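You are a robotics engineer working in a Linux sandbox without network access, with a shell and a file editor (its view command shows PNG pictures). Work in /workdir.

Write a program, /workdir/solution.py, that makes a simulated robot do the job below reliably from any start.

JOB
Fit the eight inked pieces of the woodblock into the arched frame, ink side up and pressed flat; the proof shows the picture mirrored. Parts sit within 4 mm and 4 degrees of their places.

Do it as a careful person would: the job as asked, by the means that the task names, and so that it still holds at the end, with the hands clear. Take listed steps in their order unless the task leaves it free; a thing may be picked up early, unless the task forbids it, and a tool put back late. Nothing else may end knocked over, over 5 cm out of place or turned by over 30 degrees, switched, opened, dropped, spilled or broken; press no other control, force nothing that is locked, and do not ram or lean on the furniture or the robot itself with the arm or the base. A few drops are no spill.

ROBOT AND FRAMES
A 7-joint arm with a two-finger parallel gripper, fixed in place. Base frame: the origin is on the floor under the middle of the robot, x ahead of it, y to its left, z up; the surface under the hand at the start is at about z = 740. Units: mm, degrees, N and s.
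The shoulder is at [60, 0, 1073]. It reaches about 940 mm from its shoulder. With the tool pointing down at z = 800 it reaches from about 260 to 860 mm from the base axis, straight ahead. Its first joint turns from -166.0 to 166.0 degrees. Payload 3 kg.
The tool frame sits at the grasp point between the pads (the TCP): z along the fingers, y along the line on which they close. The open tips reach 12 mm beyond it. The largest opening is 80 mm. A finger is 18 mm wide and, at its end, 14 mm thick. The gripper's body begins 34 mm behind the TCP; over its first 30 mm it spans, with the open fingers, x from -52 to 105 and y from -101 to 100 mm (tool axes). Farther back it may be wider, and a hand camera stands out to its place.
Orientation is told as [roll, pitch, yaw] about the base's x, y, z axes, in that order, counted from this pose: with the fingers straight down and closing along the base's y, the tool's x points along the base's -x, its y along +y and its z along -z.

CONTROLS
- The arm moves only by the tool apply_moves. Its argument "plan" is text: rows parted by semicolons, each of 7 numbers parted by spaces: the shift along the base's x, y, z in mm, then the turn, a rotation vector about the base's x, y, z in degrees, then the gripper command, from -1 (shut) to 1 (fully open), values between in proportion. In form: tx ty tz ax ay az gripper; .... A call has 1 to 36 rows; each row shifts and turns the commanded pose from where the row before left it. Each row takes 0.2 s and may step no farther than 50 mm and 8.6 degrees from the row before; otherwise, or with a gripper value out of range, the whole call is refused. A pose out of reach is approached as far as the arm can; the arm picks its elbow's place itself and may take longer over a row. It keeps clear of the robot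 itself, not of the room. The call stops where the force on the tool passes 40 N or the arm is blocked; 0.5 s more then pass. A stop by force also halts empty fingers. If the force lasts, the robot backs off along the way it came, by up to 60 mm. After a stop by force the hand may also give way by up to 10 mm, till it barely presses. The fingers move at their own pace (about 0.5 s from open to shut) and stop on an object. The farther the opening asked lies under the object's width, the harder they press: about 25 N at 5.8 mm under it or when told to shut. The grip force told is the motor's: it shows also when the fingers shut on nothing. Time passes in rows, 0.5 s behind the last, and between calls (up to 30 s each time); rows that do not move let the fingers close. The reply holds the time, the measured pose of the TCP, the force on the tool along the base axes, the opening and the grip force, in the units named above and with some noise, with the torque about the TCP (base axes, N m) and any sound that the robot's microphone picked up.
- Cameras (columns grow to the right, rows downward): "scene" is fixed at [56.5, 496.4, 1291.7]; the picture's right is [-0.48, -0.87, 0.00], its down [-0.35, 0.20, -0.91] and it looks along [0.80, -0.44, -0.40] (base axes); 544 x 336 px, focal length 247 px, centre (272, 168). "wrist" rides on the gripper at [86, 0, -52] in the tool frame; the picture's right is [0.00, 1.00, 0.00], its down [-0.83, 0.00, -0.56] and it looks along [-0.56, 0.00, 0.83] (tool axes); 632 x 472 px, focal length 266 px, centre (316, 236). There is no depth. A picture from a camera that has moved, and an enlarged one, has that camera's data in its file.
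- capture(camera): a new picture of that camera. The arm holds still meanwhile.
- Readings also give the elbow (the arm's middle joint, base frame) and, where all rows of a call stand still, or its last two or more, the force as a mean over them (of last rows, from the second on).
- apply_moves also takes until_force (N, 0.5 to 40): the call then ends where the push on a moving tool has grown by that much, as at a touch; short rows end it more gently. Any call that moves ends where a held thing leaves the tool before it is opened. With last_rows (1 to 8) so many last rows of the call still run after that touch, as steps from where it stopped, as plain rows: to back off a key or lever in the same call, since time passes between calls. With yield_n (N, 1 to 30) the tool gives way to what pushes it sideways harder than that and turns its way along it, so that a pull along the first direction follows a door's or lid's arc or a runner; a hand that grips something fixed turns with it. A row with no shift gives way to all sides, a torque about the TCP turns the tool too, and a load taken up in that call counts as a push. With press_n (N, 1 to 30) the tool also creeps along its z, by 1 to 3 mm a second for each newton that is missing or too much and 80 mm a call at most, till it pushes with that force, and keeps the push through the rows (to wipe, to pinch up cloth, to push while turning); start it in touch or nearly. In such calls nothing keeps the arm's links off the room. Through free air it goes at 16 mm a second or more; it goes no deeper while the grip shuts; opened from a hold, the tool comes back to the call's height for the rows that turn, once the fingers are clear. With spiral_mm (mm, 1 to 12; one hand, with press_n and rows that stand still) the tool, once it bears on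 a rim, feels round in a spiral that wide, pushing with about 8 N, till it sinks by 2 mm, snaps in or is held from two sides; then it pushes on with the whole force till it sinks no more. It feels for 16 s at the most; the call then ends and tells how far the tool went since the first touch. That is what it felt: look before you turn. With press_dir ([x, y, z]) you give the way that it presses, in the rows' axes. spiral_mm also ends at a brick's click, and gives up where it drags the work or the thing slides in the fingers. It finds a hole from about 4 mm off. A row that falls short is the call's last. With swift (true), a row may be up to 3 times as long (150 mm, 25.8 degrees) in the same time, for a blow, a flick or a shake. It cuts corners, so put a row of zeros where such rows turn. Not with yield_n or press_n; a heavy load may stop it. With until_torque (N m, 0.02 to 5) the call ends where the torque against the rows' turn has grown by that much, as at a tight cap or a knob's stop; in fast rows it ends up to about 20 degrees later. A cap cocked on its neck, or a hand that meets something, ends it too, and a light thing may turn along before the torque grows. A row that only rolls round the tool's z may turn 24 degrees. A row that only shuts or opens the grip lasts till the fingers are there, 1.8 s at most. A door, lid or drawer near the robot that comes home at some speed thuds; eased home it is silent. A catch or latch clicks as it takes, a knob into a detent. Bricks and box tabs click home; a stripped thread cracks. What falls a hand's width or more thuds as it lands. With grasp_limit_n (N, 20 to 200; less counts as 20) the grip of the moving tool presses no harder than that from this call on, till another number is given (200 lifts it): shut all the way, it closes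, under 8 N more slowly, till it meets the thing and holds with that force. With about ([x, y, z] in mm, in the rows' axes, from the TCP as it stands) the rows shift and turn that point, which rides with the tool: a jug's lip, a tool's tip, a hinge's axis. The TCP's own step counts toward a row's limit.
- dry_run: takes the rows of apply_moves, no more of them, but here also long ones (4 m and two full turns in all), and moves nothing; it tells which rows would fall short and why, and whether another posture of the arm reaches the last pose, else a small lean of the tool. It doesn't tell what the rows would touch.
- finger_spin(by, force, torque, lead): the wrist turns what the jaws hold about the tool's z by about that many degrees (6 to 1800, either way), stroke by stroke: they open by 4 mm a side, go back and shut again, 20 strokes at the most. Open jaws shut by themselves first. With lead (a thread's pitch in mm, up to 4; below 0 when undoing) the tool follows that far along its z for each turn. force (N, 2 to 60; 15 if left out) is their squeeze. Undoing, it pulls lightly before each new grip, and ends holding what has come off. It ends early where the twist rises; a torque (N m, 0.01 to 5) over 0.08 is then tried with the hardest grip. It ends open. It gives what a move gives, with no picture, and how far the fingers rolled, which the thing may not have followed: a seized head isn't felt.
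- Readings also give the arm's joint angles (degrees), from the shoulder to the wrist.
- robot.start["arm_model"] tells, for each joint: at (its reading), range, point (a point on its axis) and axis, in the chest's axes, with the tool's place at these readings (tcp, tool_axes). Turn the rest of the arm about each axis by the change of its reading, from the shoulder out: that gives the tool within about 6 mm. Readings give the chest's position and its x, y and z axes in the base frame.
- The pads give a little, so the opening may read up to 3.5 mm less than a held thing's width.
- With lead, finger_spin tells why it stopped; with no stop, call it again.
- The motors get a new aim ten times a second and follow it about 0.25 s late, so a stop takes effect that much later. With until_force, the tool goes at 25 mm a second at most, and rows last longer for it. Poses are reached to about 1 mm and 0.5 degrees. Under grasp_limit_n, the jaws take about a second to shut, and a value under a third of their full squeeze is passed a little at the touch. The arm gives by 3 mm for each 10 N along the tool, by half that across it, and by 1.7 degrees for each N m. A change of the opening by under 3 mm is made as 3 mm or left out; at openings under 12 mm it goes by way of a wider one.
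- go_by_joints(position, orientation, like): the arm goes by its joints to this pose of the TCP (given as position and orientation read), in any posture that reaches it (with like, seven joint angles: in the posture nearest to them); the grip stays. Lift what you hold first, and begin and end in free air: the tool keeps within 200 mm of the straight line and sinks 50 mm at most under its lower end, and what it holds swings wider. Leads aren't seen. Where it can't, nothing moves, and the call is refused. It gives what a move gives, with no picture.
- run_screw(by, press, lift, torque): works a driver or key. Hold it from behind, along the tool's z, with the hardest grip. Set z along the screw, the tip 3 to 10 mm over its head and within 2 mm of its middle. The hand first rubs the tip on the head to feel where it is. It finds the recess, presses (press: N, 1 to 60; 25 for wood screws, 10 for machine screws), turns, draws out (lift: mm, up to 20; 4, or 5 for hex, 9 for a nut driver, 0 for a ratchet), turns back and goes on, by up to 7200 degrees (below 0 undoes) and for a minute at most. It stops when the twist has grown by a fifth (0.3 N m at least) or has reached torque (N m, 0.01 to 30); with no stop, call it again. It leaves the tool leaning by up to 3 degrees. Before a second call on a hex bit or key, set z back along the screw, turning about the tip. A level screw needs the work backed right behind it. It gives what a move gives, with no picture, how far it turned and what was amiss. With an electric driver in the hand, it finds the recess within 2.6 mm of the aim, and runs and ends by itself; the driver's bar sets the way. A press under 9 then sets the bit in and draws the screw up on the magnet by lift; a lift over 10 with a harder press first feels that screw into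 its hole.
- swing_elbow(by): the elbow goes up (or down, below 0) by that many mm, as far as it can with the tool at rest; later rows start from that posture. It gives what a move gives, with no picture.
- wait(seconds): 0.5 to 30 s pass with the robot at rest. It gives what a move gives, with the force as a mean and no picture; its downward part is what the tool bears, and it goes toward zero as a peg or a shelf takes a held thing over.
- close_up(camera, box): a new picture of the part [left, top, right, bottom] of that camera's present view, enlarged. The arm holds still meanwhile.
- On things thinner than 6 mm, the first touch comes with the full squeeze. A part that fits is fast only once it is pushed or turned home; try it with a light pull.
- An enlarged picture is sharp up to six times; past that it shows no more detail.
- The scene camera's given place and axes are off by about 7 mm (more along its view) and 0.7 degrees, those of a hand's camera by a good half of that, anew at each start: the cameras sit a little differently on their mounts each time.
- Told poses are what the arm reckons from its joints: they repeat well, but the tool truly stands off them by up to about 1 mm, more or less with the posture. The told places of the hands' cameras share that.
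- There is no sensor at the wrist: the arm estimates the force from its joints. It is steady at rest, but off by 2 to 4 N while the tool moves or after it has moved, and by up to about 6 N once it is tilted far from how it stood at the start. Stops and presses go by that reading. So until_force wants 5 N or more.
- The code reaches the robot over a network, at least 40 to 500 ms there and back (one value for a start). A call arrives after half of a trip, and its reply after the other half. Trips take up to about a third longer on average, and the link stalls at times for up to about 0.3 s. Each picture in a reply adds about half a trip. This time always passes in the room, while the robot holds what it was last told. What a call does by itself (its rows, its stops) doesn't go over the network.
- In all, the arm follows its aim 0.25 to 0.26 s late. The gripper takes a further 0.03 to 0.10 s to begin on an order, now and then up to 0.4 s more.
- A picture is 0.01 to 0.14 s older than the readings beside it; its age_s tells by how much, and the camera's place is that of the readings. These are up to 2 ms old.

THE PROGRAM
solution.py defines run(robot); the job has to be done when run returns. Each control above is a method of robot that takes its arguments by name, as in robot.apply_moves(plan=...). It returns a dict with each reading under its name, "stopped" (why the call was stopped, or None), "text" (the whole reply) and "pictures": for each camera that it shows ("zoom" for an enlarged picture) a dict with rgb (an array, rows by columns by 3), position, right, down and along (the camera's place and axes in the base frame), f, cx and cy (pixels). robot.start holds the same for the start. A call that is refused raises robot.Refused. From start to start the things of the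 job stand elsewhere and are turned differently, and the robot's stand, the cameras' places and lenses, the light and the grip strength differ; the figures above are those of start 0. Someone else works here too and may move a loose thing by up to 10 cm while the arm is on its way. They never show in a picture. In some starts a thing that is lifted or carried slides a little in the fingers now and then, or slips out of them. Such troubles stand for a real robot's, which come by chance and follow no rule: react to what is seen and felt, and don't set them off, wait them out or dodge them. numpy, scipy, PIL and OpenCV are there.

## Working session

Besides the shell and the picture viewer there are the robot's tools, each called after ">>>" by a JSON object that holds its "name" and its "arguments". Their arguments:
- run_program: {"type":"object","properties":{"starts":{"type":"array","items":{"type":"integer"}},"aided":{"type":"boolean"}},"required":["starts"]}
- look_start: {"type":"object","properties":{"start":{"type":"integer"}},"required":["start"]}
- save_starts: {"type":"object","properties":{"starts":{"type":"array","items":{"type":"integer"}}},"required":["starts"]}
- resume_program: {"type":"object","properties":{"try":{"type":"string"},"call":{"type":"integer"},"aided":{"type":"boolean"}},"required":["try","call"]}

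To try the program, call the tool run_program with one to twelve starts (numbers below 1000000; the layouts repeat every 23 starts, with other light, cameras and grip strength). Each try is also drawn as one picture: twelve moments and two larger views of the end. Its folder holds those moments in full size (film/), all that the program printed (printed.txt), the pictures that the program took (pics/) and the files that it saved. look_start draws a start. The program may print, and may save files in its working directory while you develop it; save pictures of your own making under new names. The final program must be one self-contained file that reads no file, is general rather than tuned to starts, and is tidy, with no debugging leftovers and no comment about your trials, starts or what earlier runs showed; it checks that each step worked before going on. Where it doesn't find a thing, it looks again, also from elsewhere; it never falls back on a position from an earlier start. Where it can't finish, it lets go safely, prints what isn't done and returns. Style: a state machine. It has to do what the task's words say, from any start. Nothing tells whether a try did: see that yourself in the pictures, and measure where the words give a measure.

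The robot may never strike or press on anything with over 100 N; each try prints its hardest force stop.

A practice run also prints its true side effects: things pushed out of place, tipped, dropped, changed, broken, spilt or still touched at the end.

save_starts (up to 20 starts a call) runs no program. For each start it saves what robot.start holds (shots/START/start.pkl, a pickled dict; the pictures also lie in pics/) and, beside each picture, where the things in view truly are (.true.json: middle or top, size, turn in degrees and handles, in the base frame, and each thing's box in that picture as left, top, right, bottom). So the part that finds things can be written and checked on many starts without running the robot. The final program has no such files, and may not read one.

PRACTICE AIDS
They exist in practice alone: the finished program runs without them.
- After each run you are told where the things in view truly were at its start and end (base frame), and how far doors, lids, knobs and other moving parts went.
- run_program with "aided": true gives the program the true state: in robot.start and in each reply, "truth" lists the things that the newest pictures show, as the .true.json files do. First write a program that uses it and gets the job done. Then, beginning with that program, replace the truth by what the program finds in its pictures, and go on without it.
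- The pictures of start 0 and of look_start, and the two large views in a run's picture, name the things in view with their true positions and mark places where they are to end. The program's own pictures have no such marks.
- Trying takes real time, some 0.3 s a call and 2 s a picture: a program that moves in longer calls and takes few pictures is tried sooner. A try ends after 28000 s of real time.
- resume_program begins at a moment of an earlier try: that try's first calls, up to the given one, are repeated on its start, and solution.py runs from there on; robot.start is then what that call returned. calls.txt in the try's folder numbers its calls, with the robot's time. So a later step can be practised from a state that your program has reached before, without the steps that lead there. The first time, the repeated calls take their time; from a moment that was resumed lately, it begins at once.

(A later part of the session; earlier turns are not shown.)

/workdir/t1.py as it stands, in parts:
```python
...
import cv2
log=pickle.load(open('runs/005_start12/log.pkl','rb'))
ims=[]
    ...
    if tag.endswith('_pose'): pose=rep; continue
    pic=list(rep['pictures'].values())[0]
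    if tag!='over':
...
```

View /workdir/v/frame.png

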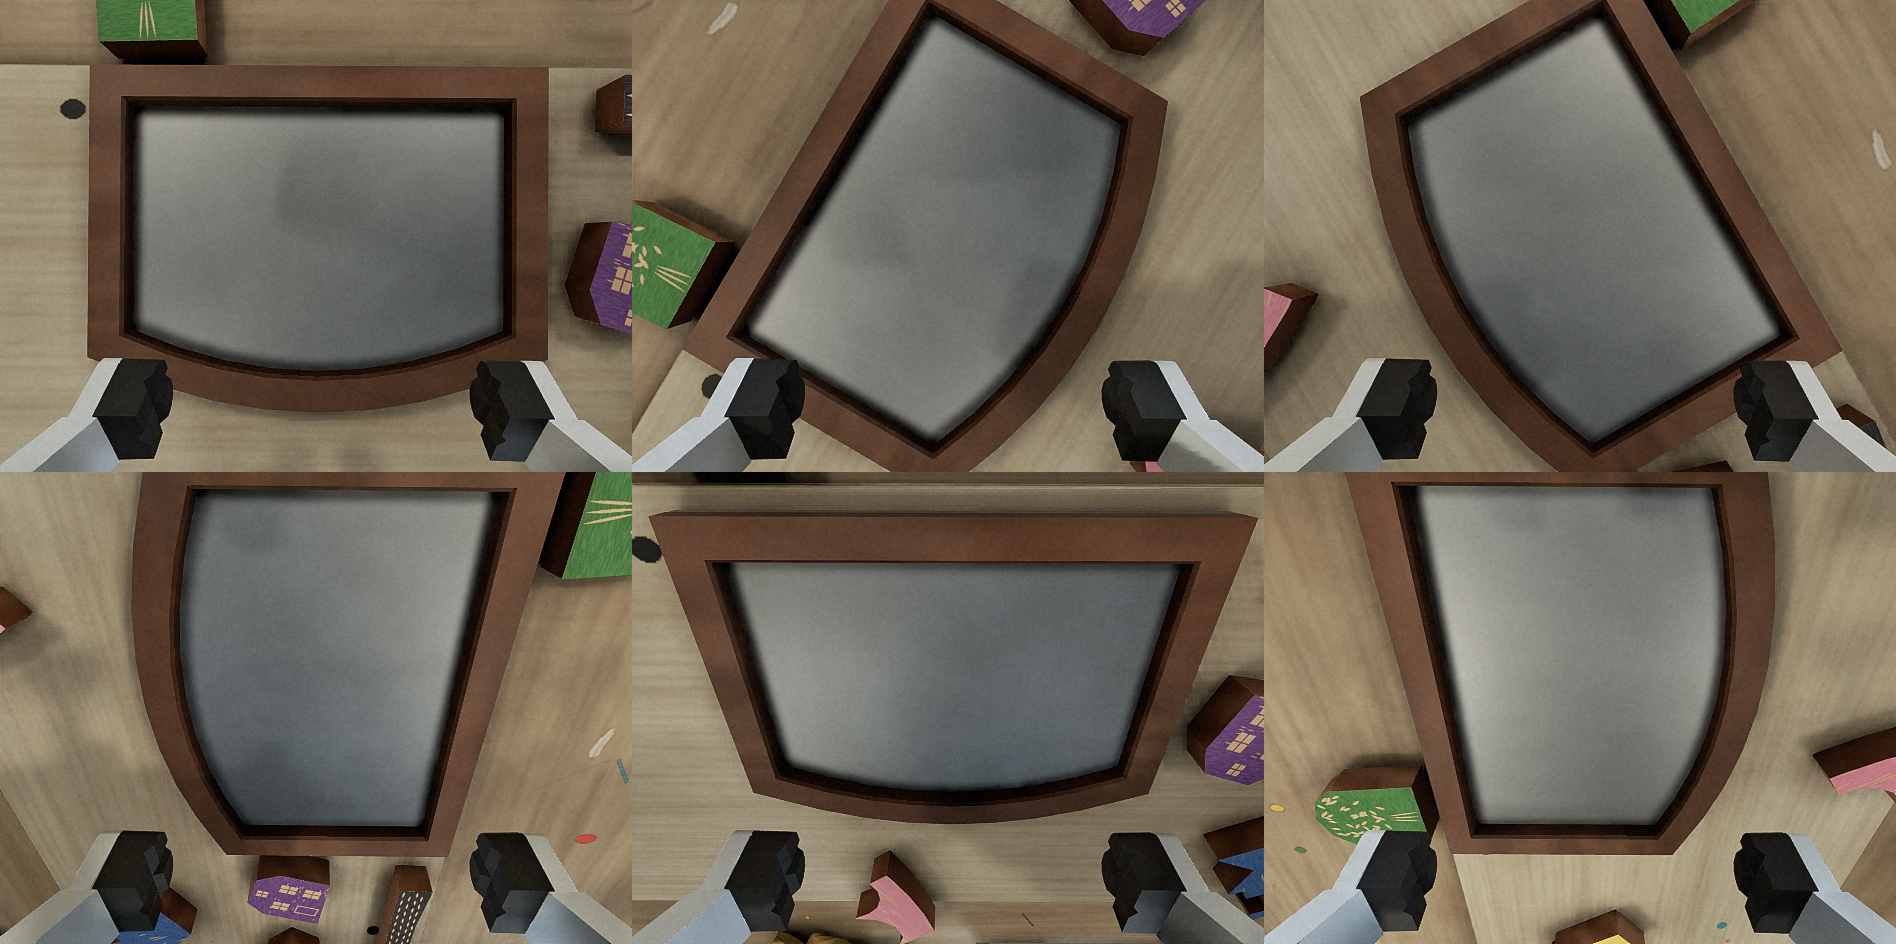

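View /workdir/v/p1.png

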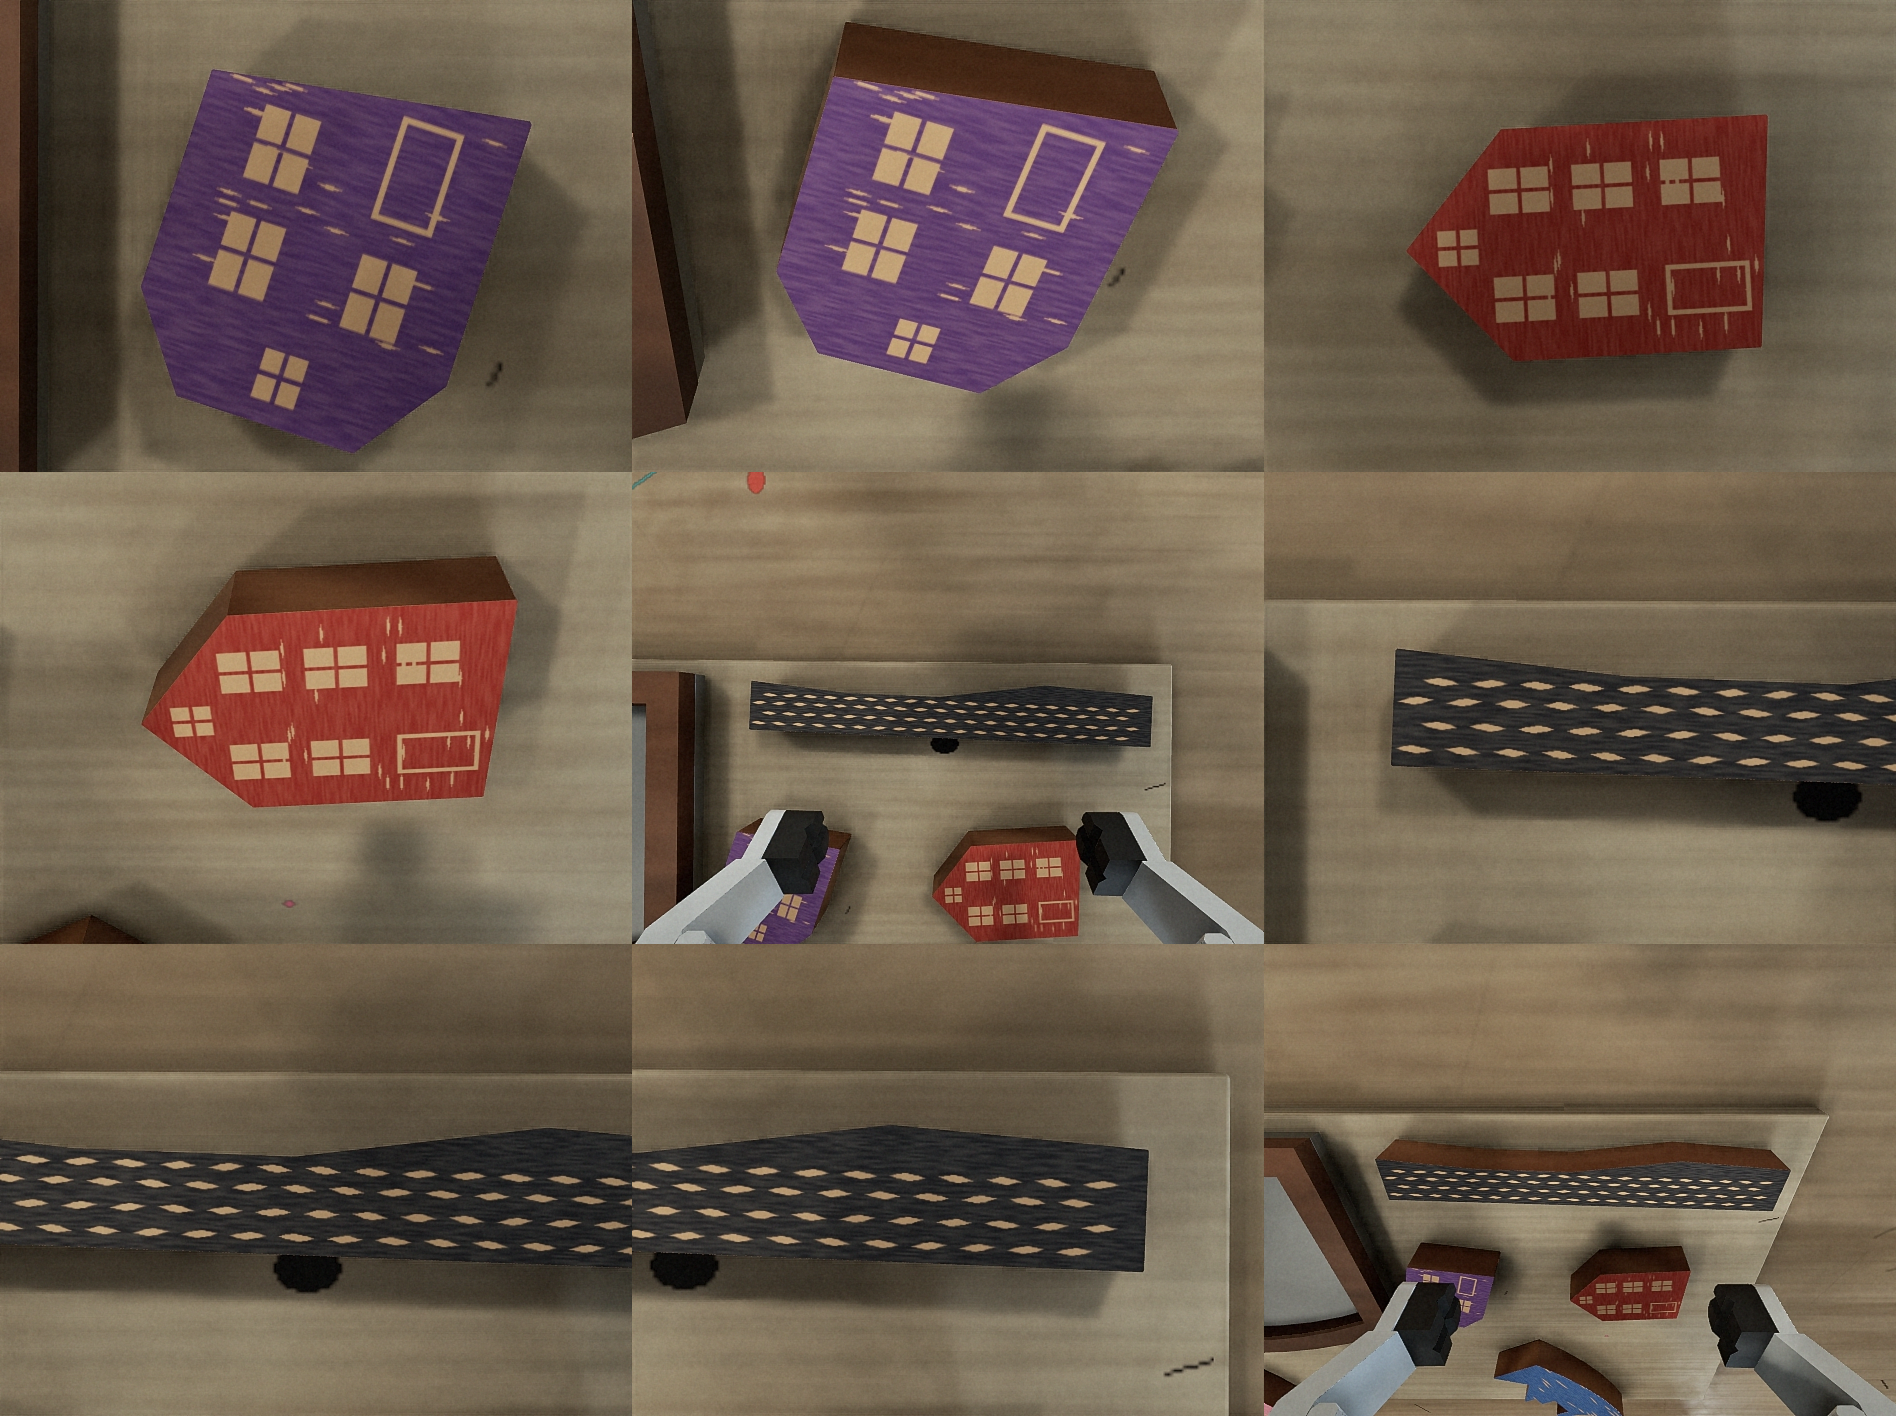

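View /workdir/v/p2.png

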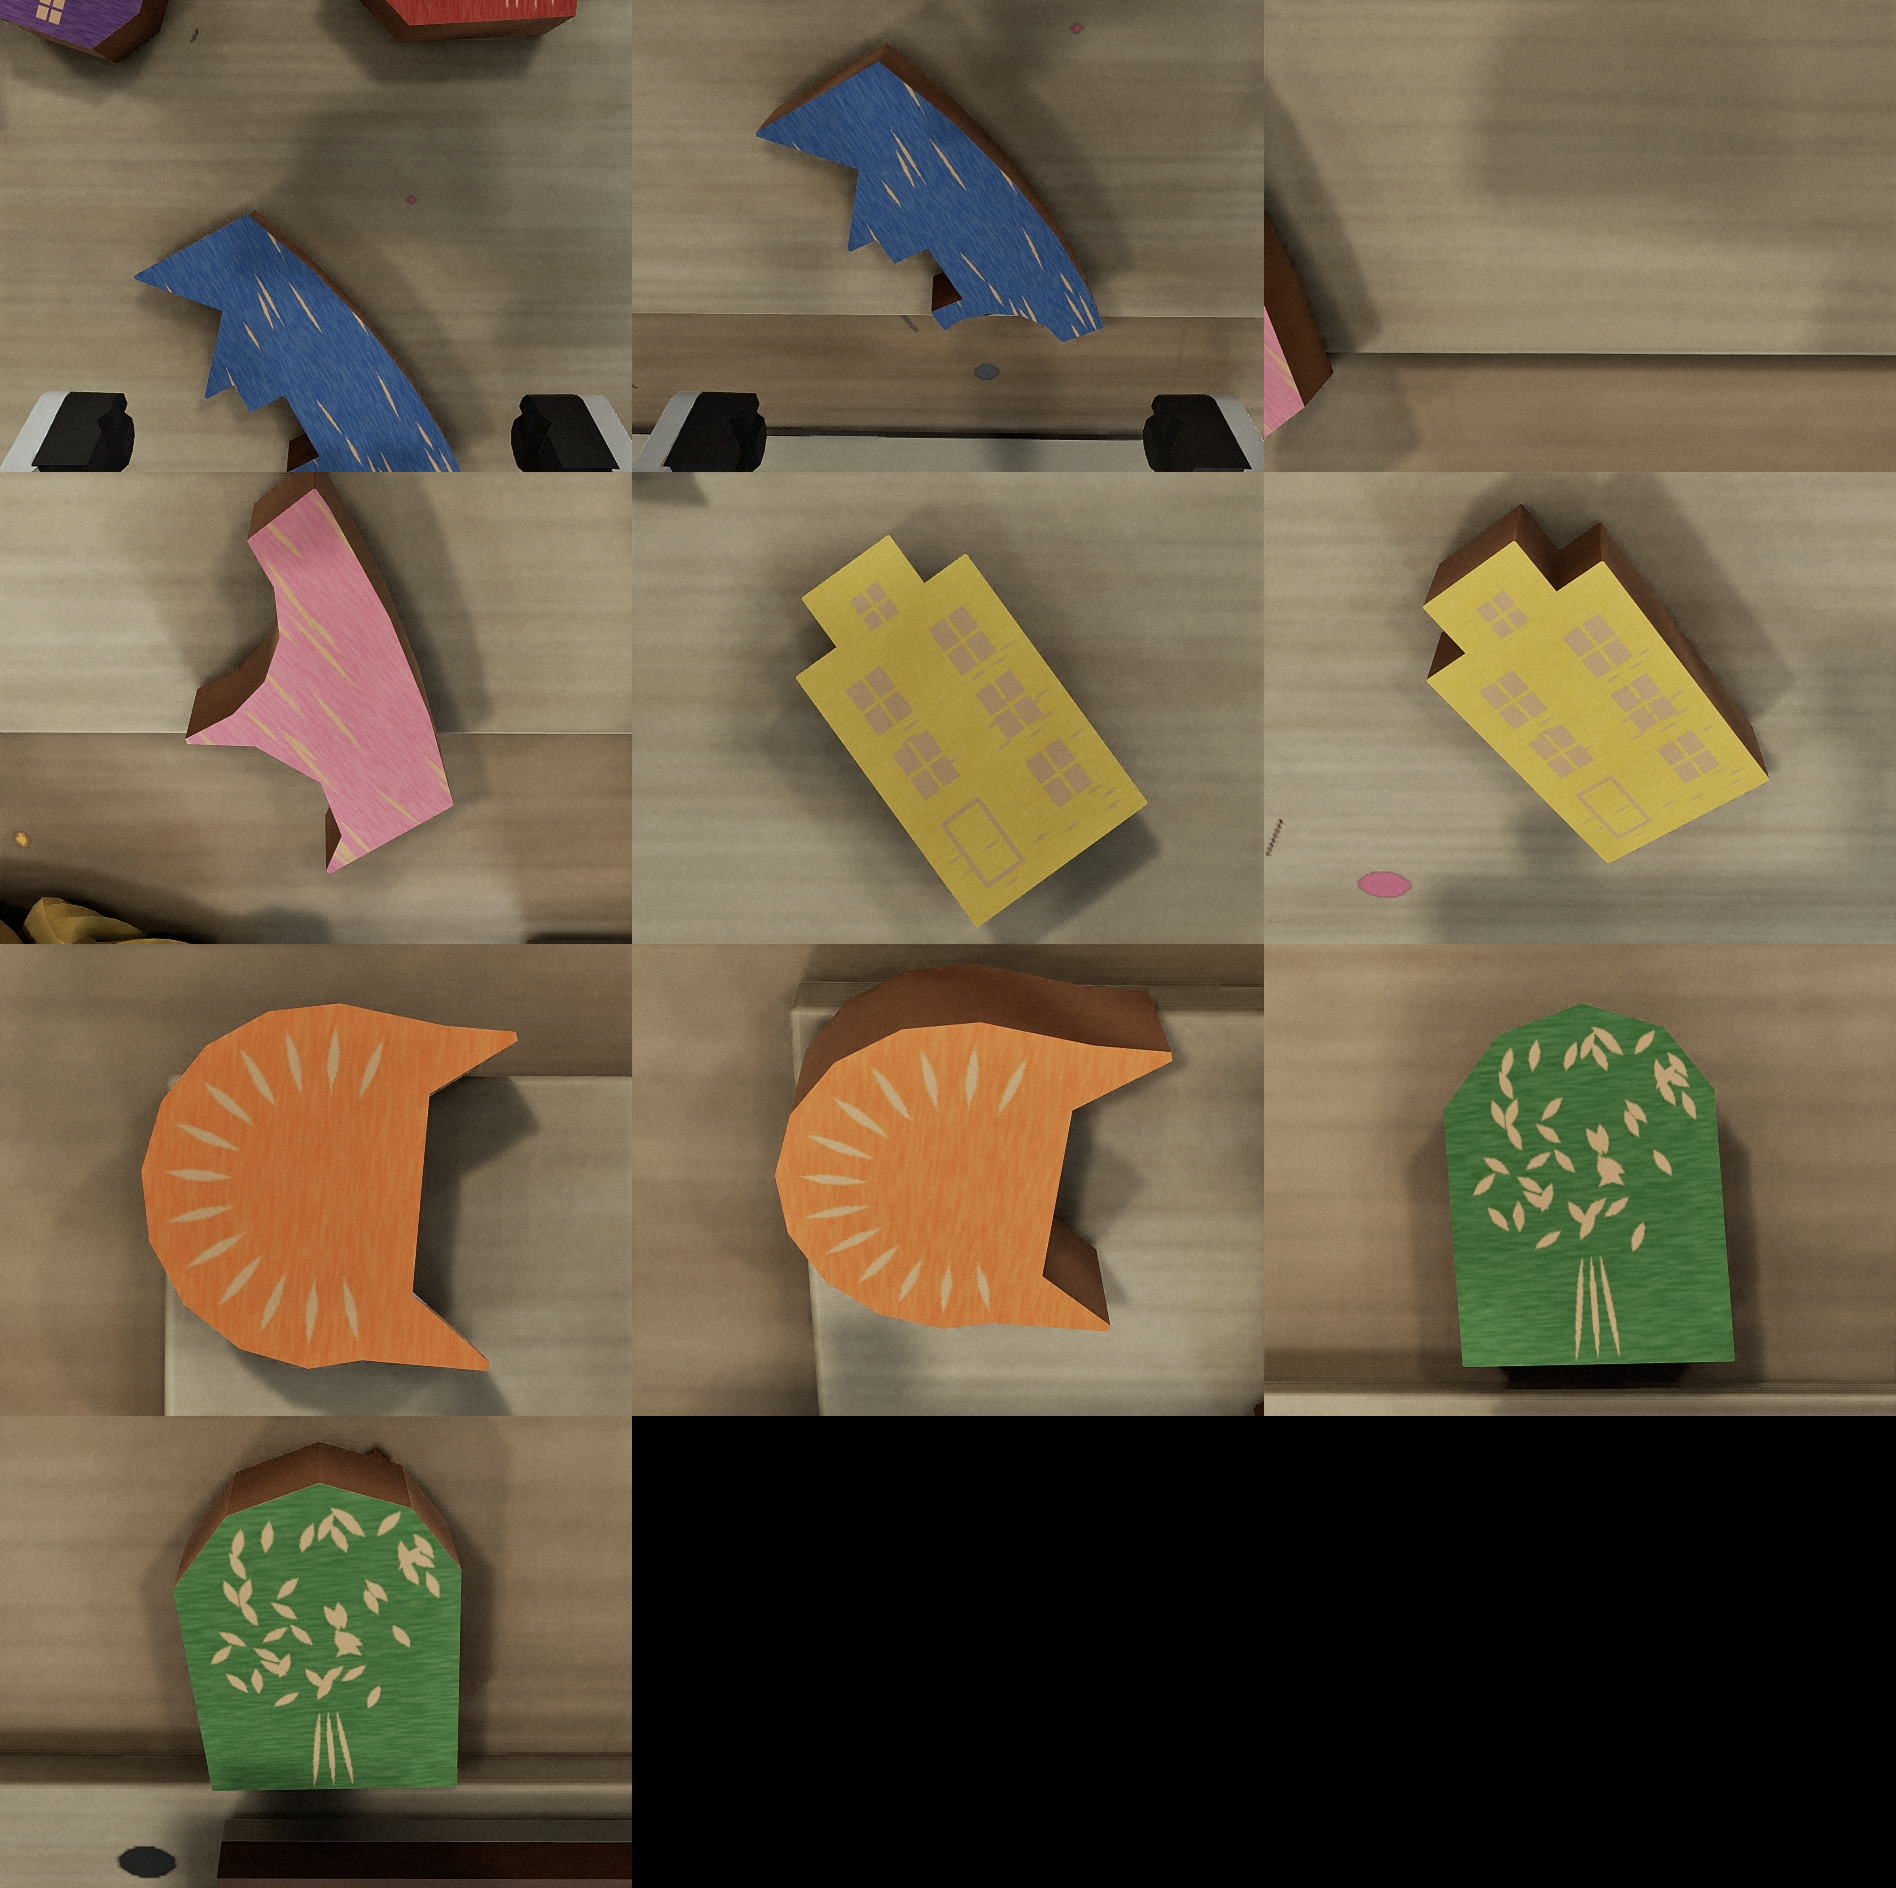

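View /workdir/v/proof.png

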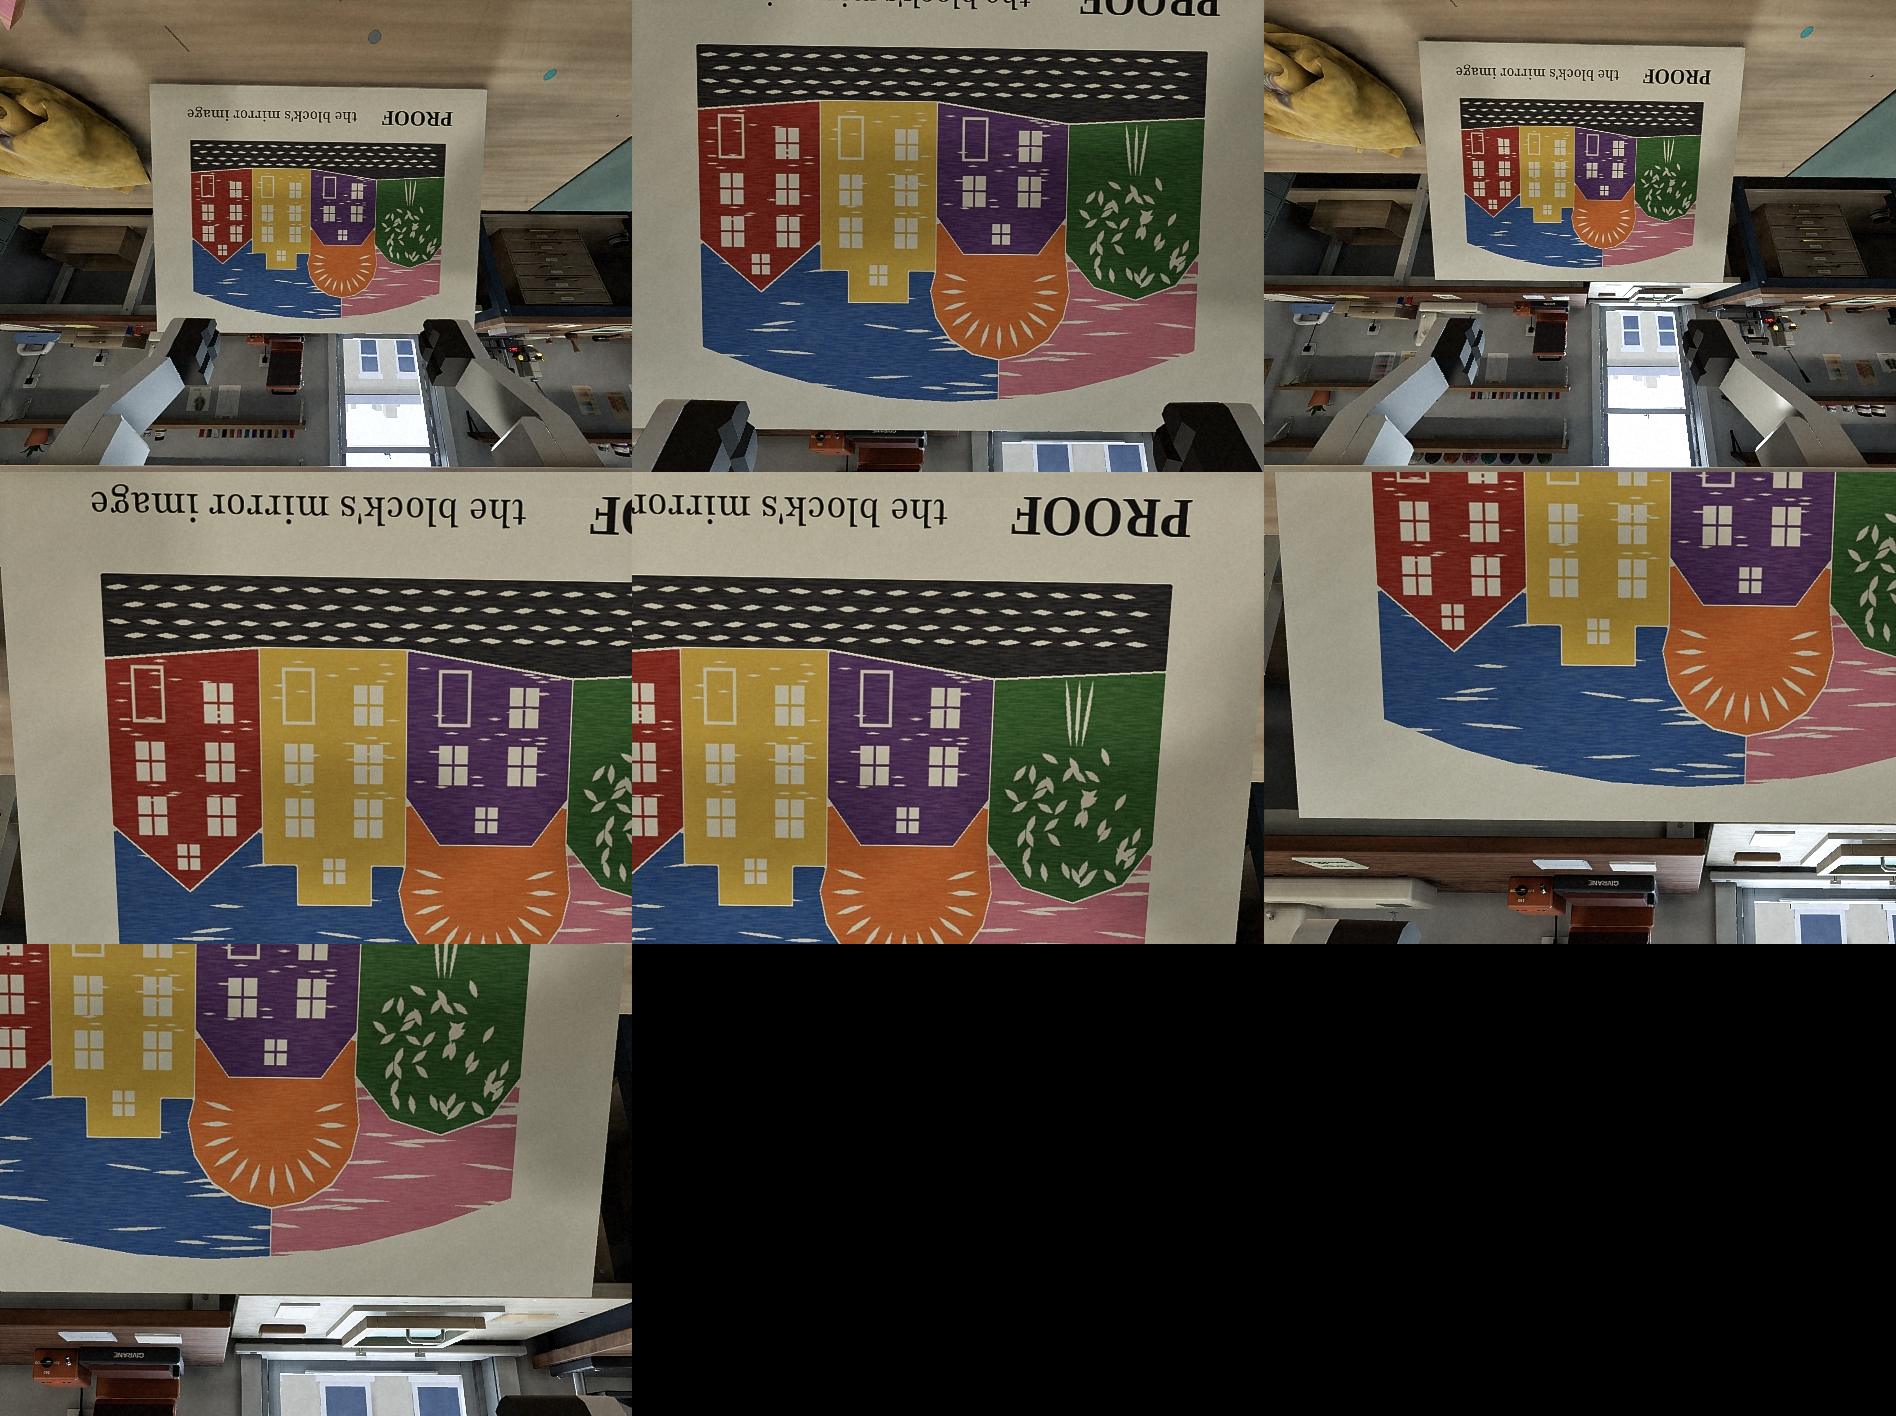

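```bash
cd /workdir; cat > t2.py <<'E'
from base import *
import cv2
from scipy.optimize import least_squares
log=pickle.load(open('runs/005_start12/log.pkl','rb'))
pics=[(t,list(r['pictures'].values())[0]) for t,b,r in log if not t.endswith('_pose')]
pr=[p for t,p in pics if t=='proof']
p=pr[1]
uv=np.array([[65,44],[575,52],[562,351],[71,347]],float)
K=np.array([[p['f'],0,p['cx']-.5],[0,p['f'],p['cy']-.5],[0,0,1]])
def res(x):
    X=np.array([[-100,0,0],[100,0,0],[100,x[6],0],[-100,x[6],0]])
    Y=Rot.from_rotvec(x[:3]).apply(X)+x[3:6]
    Y=Y@K.T
    return (Y[:,:2]/Y[:,2:]-uv).ravel()
s=least_squares(res,[0,0,0,0,-70,200,120]); print(s.x,s.fun)
x=s.x; R=Rot.from_rotvec(x[:3]).as_matrix()
H=K@np.c_[R[:,0],R[:,1],x[3:6]]
S=8
A=np.array([[1/S,0,-105],[0,-1/S,147],[0,0,1]])
im=cv2.warpPerspective(p['rgb'][:,:,::-1],H@A,(210*S,152*S),flags=cv2.WARP_INVERSE_MAP|cv2.INTER_CUBIC)
im=np.clip(im*1.5,0,255).astype(np.uint8)
cv2.imwrite('v/proof_rect0.png',im)
for gx in range(-100,101,10):
    cv2.line(im,((gx+105)*S,0),((gx+105)*S,im.shape[0]),(255,255,0),1); cv2.putText(im,str(gx),((gx+105)*S+2,12),0,.45,(0,0,0),1)
for gy in range(0,141,10):
    cv2.line(im,(0,(147-gy)*S),(im.shape[1],(147-gy)*S),(255,255,0),1); cv2.putText(im,str(gy),(2,(147-gy)*S-2),0,.45,(0,0,0),1)
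cv2.imwrite('v/proof_rect.png',im)
E
python3 t2.py
```

```text
[ 6.75014214e-02 -1.29766081e-02  1.13380325e-02  2.41936685e+00
 -7.35002755e+01  2.08495016e+02  1.20009928e+02] [ 0.03924583  0.02189449  0.03752254 -0.02133493 -0.0384017  -0.02589239
 -0.04133735  0.02471172]
```

View /workdir/v/proof_rect.png

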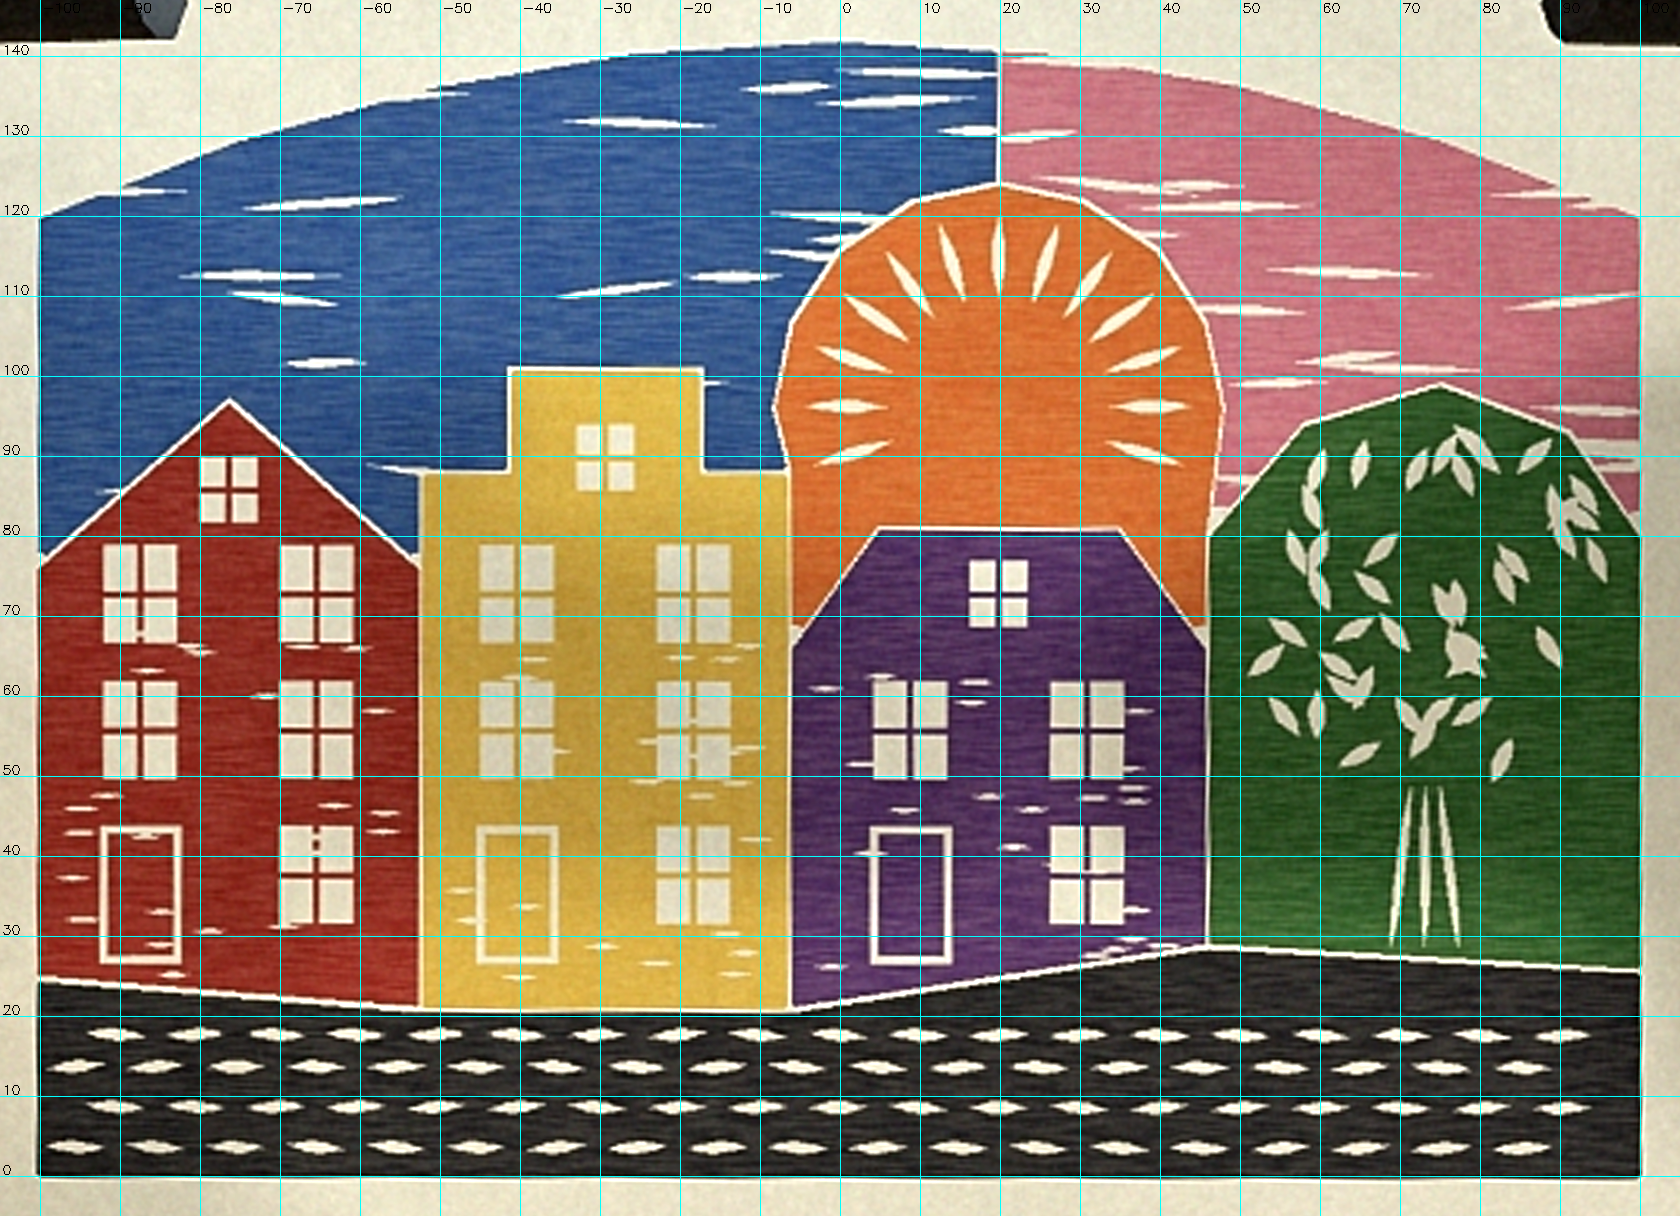

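```bash
cd /workdir; cat > t3.py <<'E'
from base import *
import cv2
from scipy.optimize import least_squares
log=pickle.load(open('runs/005_start12/log.pkl','rb'))
V=[]
for t,b,r in log:
    if t.endswith('_pose'): pose=r; continue
    if t in('over','proof'): continue
    p=list(r['pictures'].values())[0]
    Rc=np.c_[p['right'],p['down'],p['along']]; u,_,vt=np.linalg.svd(Rc); Rc=u@vt
    V.append(dict(tag=t,R=Rc,c=np.array(p['position']),f=p['f'],cx=p['cx']-.5,cy=p['cy']-.5,rgb=p['rgb'],tool=pose))
sift=cv2.SIFT_create(3000,contrastThreshold=0.015)
for v in V:
    g=cv2.cvtColor(v['rgb'],cv2.COLOR_RGB2GRAY); v['k'],v['d']=sift.detectAndCompute(g,None)
    v['uv']=np.array([k.pt for k in v['k']])
def rays(v,uv): return np.c_[(uv[:,0]-v['cx'])/v['f'],(uv[:,1]-v['cy'])/v['f'],np.ones(len(uv))]
def onz(v,uv,z):
    d=rays(v,uv)@v['R'].T; return v['c']+d*((z-v['c'][2])/d[:,2])[:,None]
M=[]
for i in range(len(V)):
    for j in range(i):
        m=cv2.BFMatcher().knnMatch(V[i]['d'],V[j]['d'],2)
        m=[a for a,b in m if a.distance<.75*b.distance]
        if len(m)<5: continue
        a=V[i]['uv'][[x.queryIdx for x in m]]; b=V[j]['uv'][[x.trainIdx for x in m]]
        ok=np.zeros(len(a),bool)
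        for z in (740,752,762,774): ok|=np.linalg.norm(onz(V[i],a,z)-onz(V[j],b,z),axis=1)<9
        if ok.sum()>=5 and np.linalg.norm(V[i]['c']-V[j]['c'])>20: M.append((i,j,rays(V[i],a[ok]),rays(V[j],b[ok]))); print(V[i]['tag'],V[j]['tag'],ok.sum())
def cam(v,x): return v['R']@Rot.from_rotvec(x[:3]).as_matrix(), v['c']+v['R']@x[3:6]
def res(x,split=False):
    o=[]
    for i,j,a,b in M:
        Ri,ci=cam(V[i],x);Rj,cj=cam(V[j],x)
        n=np.cross(a@Ri.T,b@Rj.T); n/=np.linalg.norm(n,axis=1)[:,None]
        o.append(n@(ci-cj))
    return o if split else np.concatenate(o)
s=least_squares(res,np.zeros(6),loss='soft_l1',f_scale=.2,x_scale=[.01]*3+[1]*3)
print(np.degrees(s.x[:3]),s.x[3:],np.median(abs(s.fun)))
for (i,j,a,b),r in zip(M,res(s.x,True)):
    Ri,ci=cam(V[i],s.x);Rj,cj=cam(V[j],s.x)
    A=a@Ri.T;B=b@Rj.T
    z=[(ci+A[k]*np.linalg.lstsq(np.c_[A[k],-B[k]],cj-ci,rcond=None)[0][0])[2] for k in range(len(A))]
    print(i,j,V[i]['tag'],len(a),np.round(np.median(r),2),np.round(np.percentile(z,[20,50,80]),2))
for v in V: v.pop('k')
pickle.dump((V,s.x),open('cal12.pkl','wb'))
E
python3 t3.py
```

```text
frame frame 12
frame frame 14
frame frame 6
frame frame 5
frame frame 6
frame frame 7
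low house piece frame 17
low house piece frame 6
low house piece frame 12
low house piece frame 5
low house piece low house piece 168
gabled house piece gabled house piece 96
street piece gabled house piece 21
street piece gabled house piece 20
street piece street piece 25
street piece street piece 124
street piece street piece 21
street piece street piece 20
street piece street piece 82
street piece street piece 6
day sky piece low house piece 9
day sky piece day sky piece 32
evening sky piece evening sky piece 9
stepped house piece stepped house piece 7
sun piece sun piece 29
tree piece frame 22
tree piece frame 18
tree piece frame 12
tree piece frame 7
tree piece frame 20
tree piece frame 11
tree piece tree piece 232
[ 0.39007314 -0.0295192  -0.24134836] [-1.56252997 -0.5499238  -3.03935342] 0.12819294249075872
3 0 frame 12 -0.02 [760.16 760.43 761.98]
3 1 frame 14 0.04 [739.33 760.35 761.48]
3 2 frame 6 0.38 [738.16 739.06 750.92]
4 1 frame 5 0.57 [748.27 751.18 755.16]
4 2 frame 6 -0.72 [750.29 752.43 764.27]
5 2 frame 7 -0.69 [739.54 753.77 757.83]
6 0 low house piece 17 -0.2 [761.72 771.92 772.19]
6 1 low house piece 6 -0.19 [764.77 772.   772.08]
7 0 low house piece 12 0.01 [767.59 771.86 772.36]
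7 1 low house piece 5 0.11 [756.47 766.86 772.23]
7 6 low house piece 168 0.1 [772.48 772.69 772.76]
9 8 gabled house piece 96 0.03 [772.62 772.71 772.9 ]
10 8 street piece 21 -0.19 [772.51 772.61 772.75]
10 9 street piece 20 0.14 [770.51 771.72 772.85]
11 10 street piece 25 0.24 [746.72 771.36 772.95]
12 11 street piece 124 0.15 [771.88 772.18 772.48]
13 10 street piece 21 -0.1 [737.32 757.91 772.02]
13 11 street piece 20 0.13 [750.42 771.98 772.06]
13 12 street piece 82 -0.04 [771.32 772.09 772.36]
14 10 street piece 6 0.27 [772.37 772.69 773.34]
15 6 day sky piece 9 -0.13 [750.03 750.14 770.4 ]
16 15 day sky piece 32 0.19 [772.36 773.42 774.18]
18 17 evening sky piece 9 -0.47 [749.82 750.49 773.94]
20 19 stepped house piece 7 0.41 [772.33 772.53 772.88]
22 21 sun piece 29 0.38 [772.24 772.48 772.74]
23 0 tree piece 22 0.01 [747.11 756.19 760.53]
23 1 tree piece 18 -0.06 [760.42 760.49 760.52]
23 3 tree piece 12 0.24 [760.26 760.48 763.24]
24 0 tree piece 7 -0.22 [751.9  757.74 760.03]
24 1 tree piece 20 -0.15 [760.54 760.66 760.77]
24 3 tree piece 11 0.04 [760.17 760.65 760.66]
24 23 tree piece 232 0.0 [760.74 760.82 760.93]
```

```bash
cd /workdir; cat > t4.py <<'E'
from base import *
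import cv2
from scipy.optimize import least_squares
from scipy.ndimage import map_coordinates, gaussian_filter1d
V,x=pickle.load(open('cal12.pkl','rb'))
for v in V:
    v['c']=v['c']+v['R']@x[3:6]; v['R']=v['R']@Rot.from_rotvec(x[:3]).as_matrix()
T={'street piece':((497,305),88,772.3,(0,14.5),[10,11,12,13]),'gabled house piece':((587,334),-176,772.7,(-76,59),[8]),'stepped house piece':((580,-210),127,772.5,(-29,61),[19]),
'low house piece':((587,217),-108,772.7,(20,51),[6]),'tree piece':((427,-45),95,760.8,(73,62.5),[23]),'sun piece':((489,-303),175,772.5,(20,96.5),[21]),
'day sky piece':((727,289),29,773.2,(-40,109.5),[16]),'evening sky piece':((758,7),38,773.2,(60,111.5),[18]),'frame':((568,50),-90,770.3,(0,71),[0])}
for n,(c,yaw,z,o,ids) in T.items():
    v=V[ids[0]]; S=6 if n in('frame',) else 8 if n.startswith('street') else 12
    hw={'frame':(125,95),'street piece':(105,20),'day sky piece':(65,40)}.get(n,(45,45))
    x0,y1=int(o[0]-hw[0]),int(o[1]+hw[1])
    gx,gy=np.meshgrid(x0+np.arange(2*hw[0]*S)/S,y1-np.arange(2*hw[1]*S)/S)
    a=np.radians(yaw); X=c[0]+np.cos(a)*(gx-o[0])-np.sin(a)*(gy-o[1]); Y=c[1]+np.sin(a)*(gx-o[0])+np.cos(a)*(gy-o[1])
    P=(np.stack([X,Y,np.full_like(X,z)],-1)-v['c'])@v['R']
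    im=cv2.remap(v['rgb'][:,:,::-1],(P[...,0]/P[...,2]*v['f']+v['cx']).astype('f4'),(P[...,1]/P[...,2]*v['f']+v['cy']).astype('f4'),cv2.INTER_CUBIC)
    im=np.clip(im*(2.2 if n=='frame' else 1.3),0,255).astype('u1')
    for g in range(-130,131,10):
        cv2.line(im,((g-x0)*S,0),((g-x0)*S,im.shape[0]),(255,255,0),1); cv2.putText(im,str(g),((g-x0)*S+2,12),0,.45,(255,255,255),1)
    for g in range(-20,171,10):
        cv2.line(im,(0,(y1-g)*S),(im.shape[1],(y1-g)*S),(255,255,0),1); cv2.putText(im,str(g),(2,(y1-g)*S-2),0,.45,(255,255,255),1)
    cv2.imwrite('v/r_%s.png'%n.split()[0],im)
E
python3 t4.py
```

```text
(no output)
```

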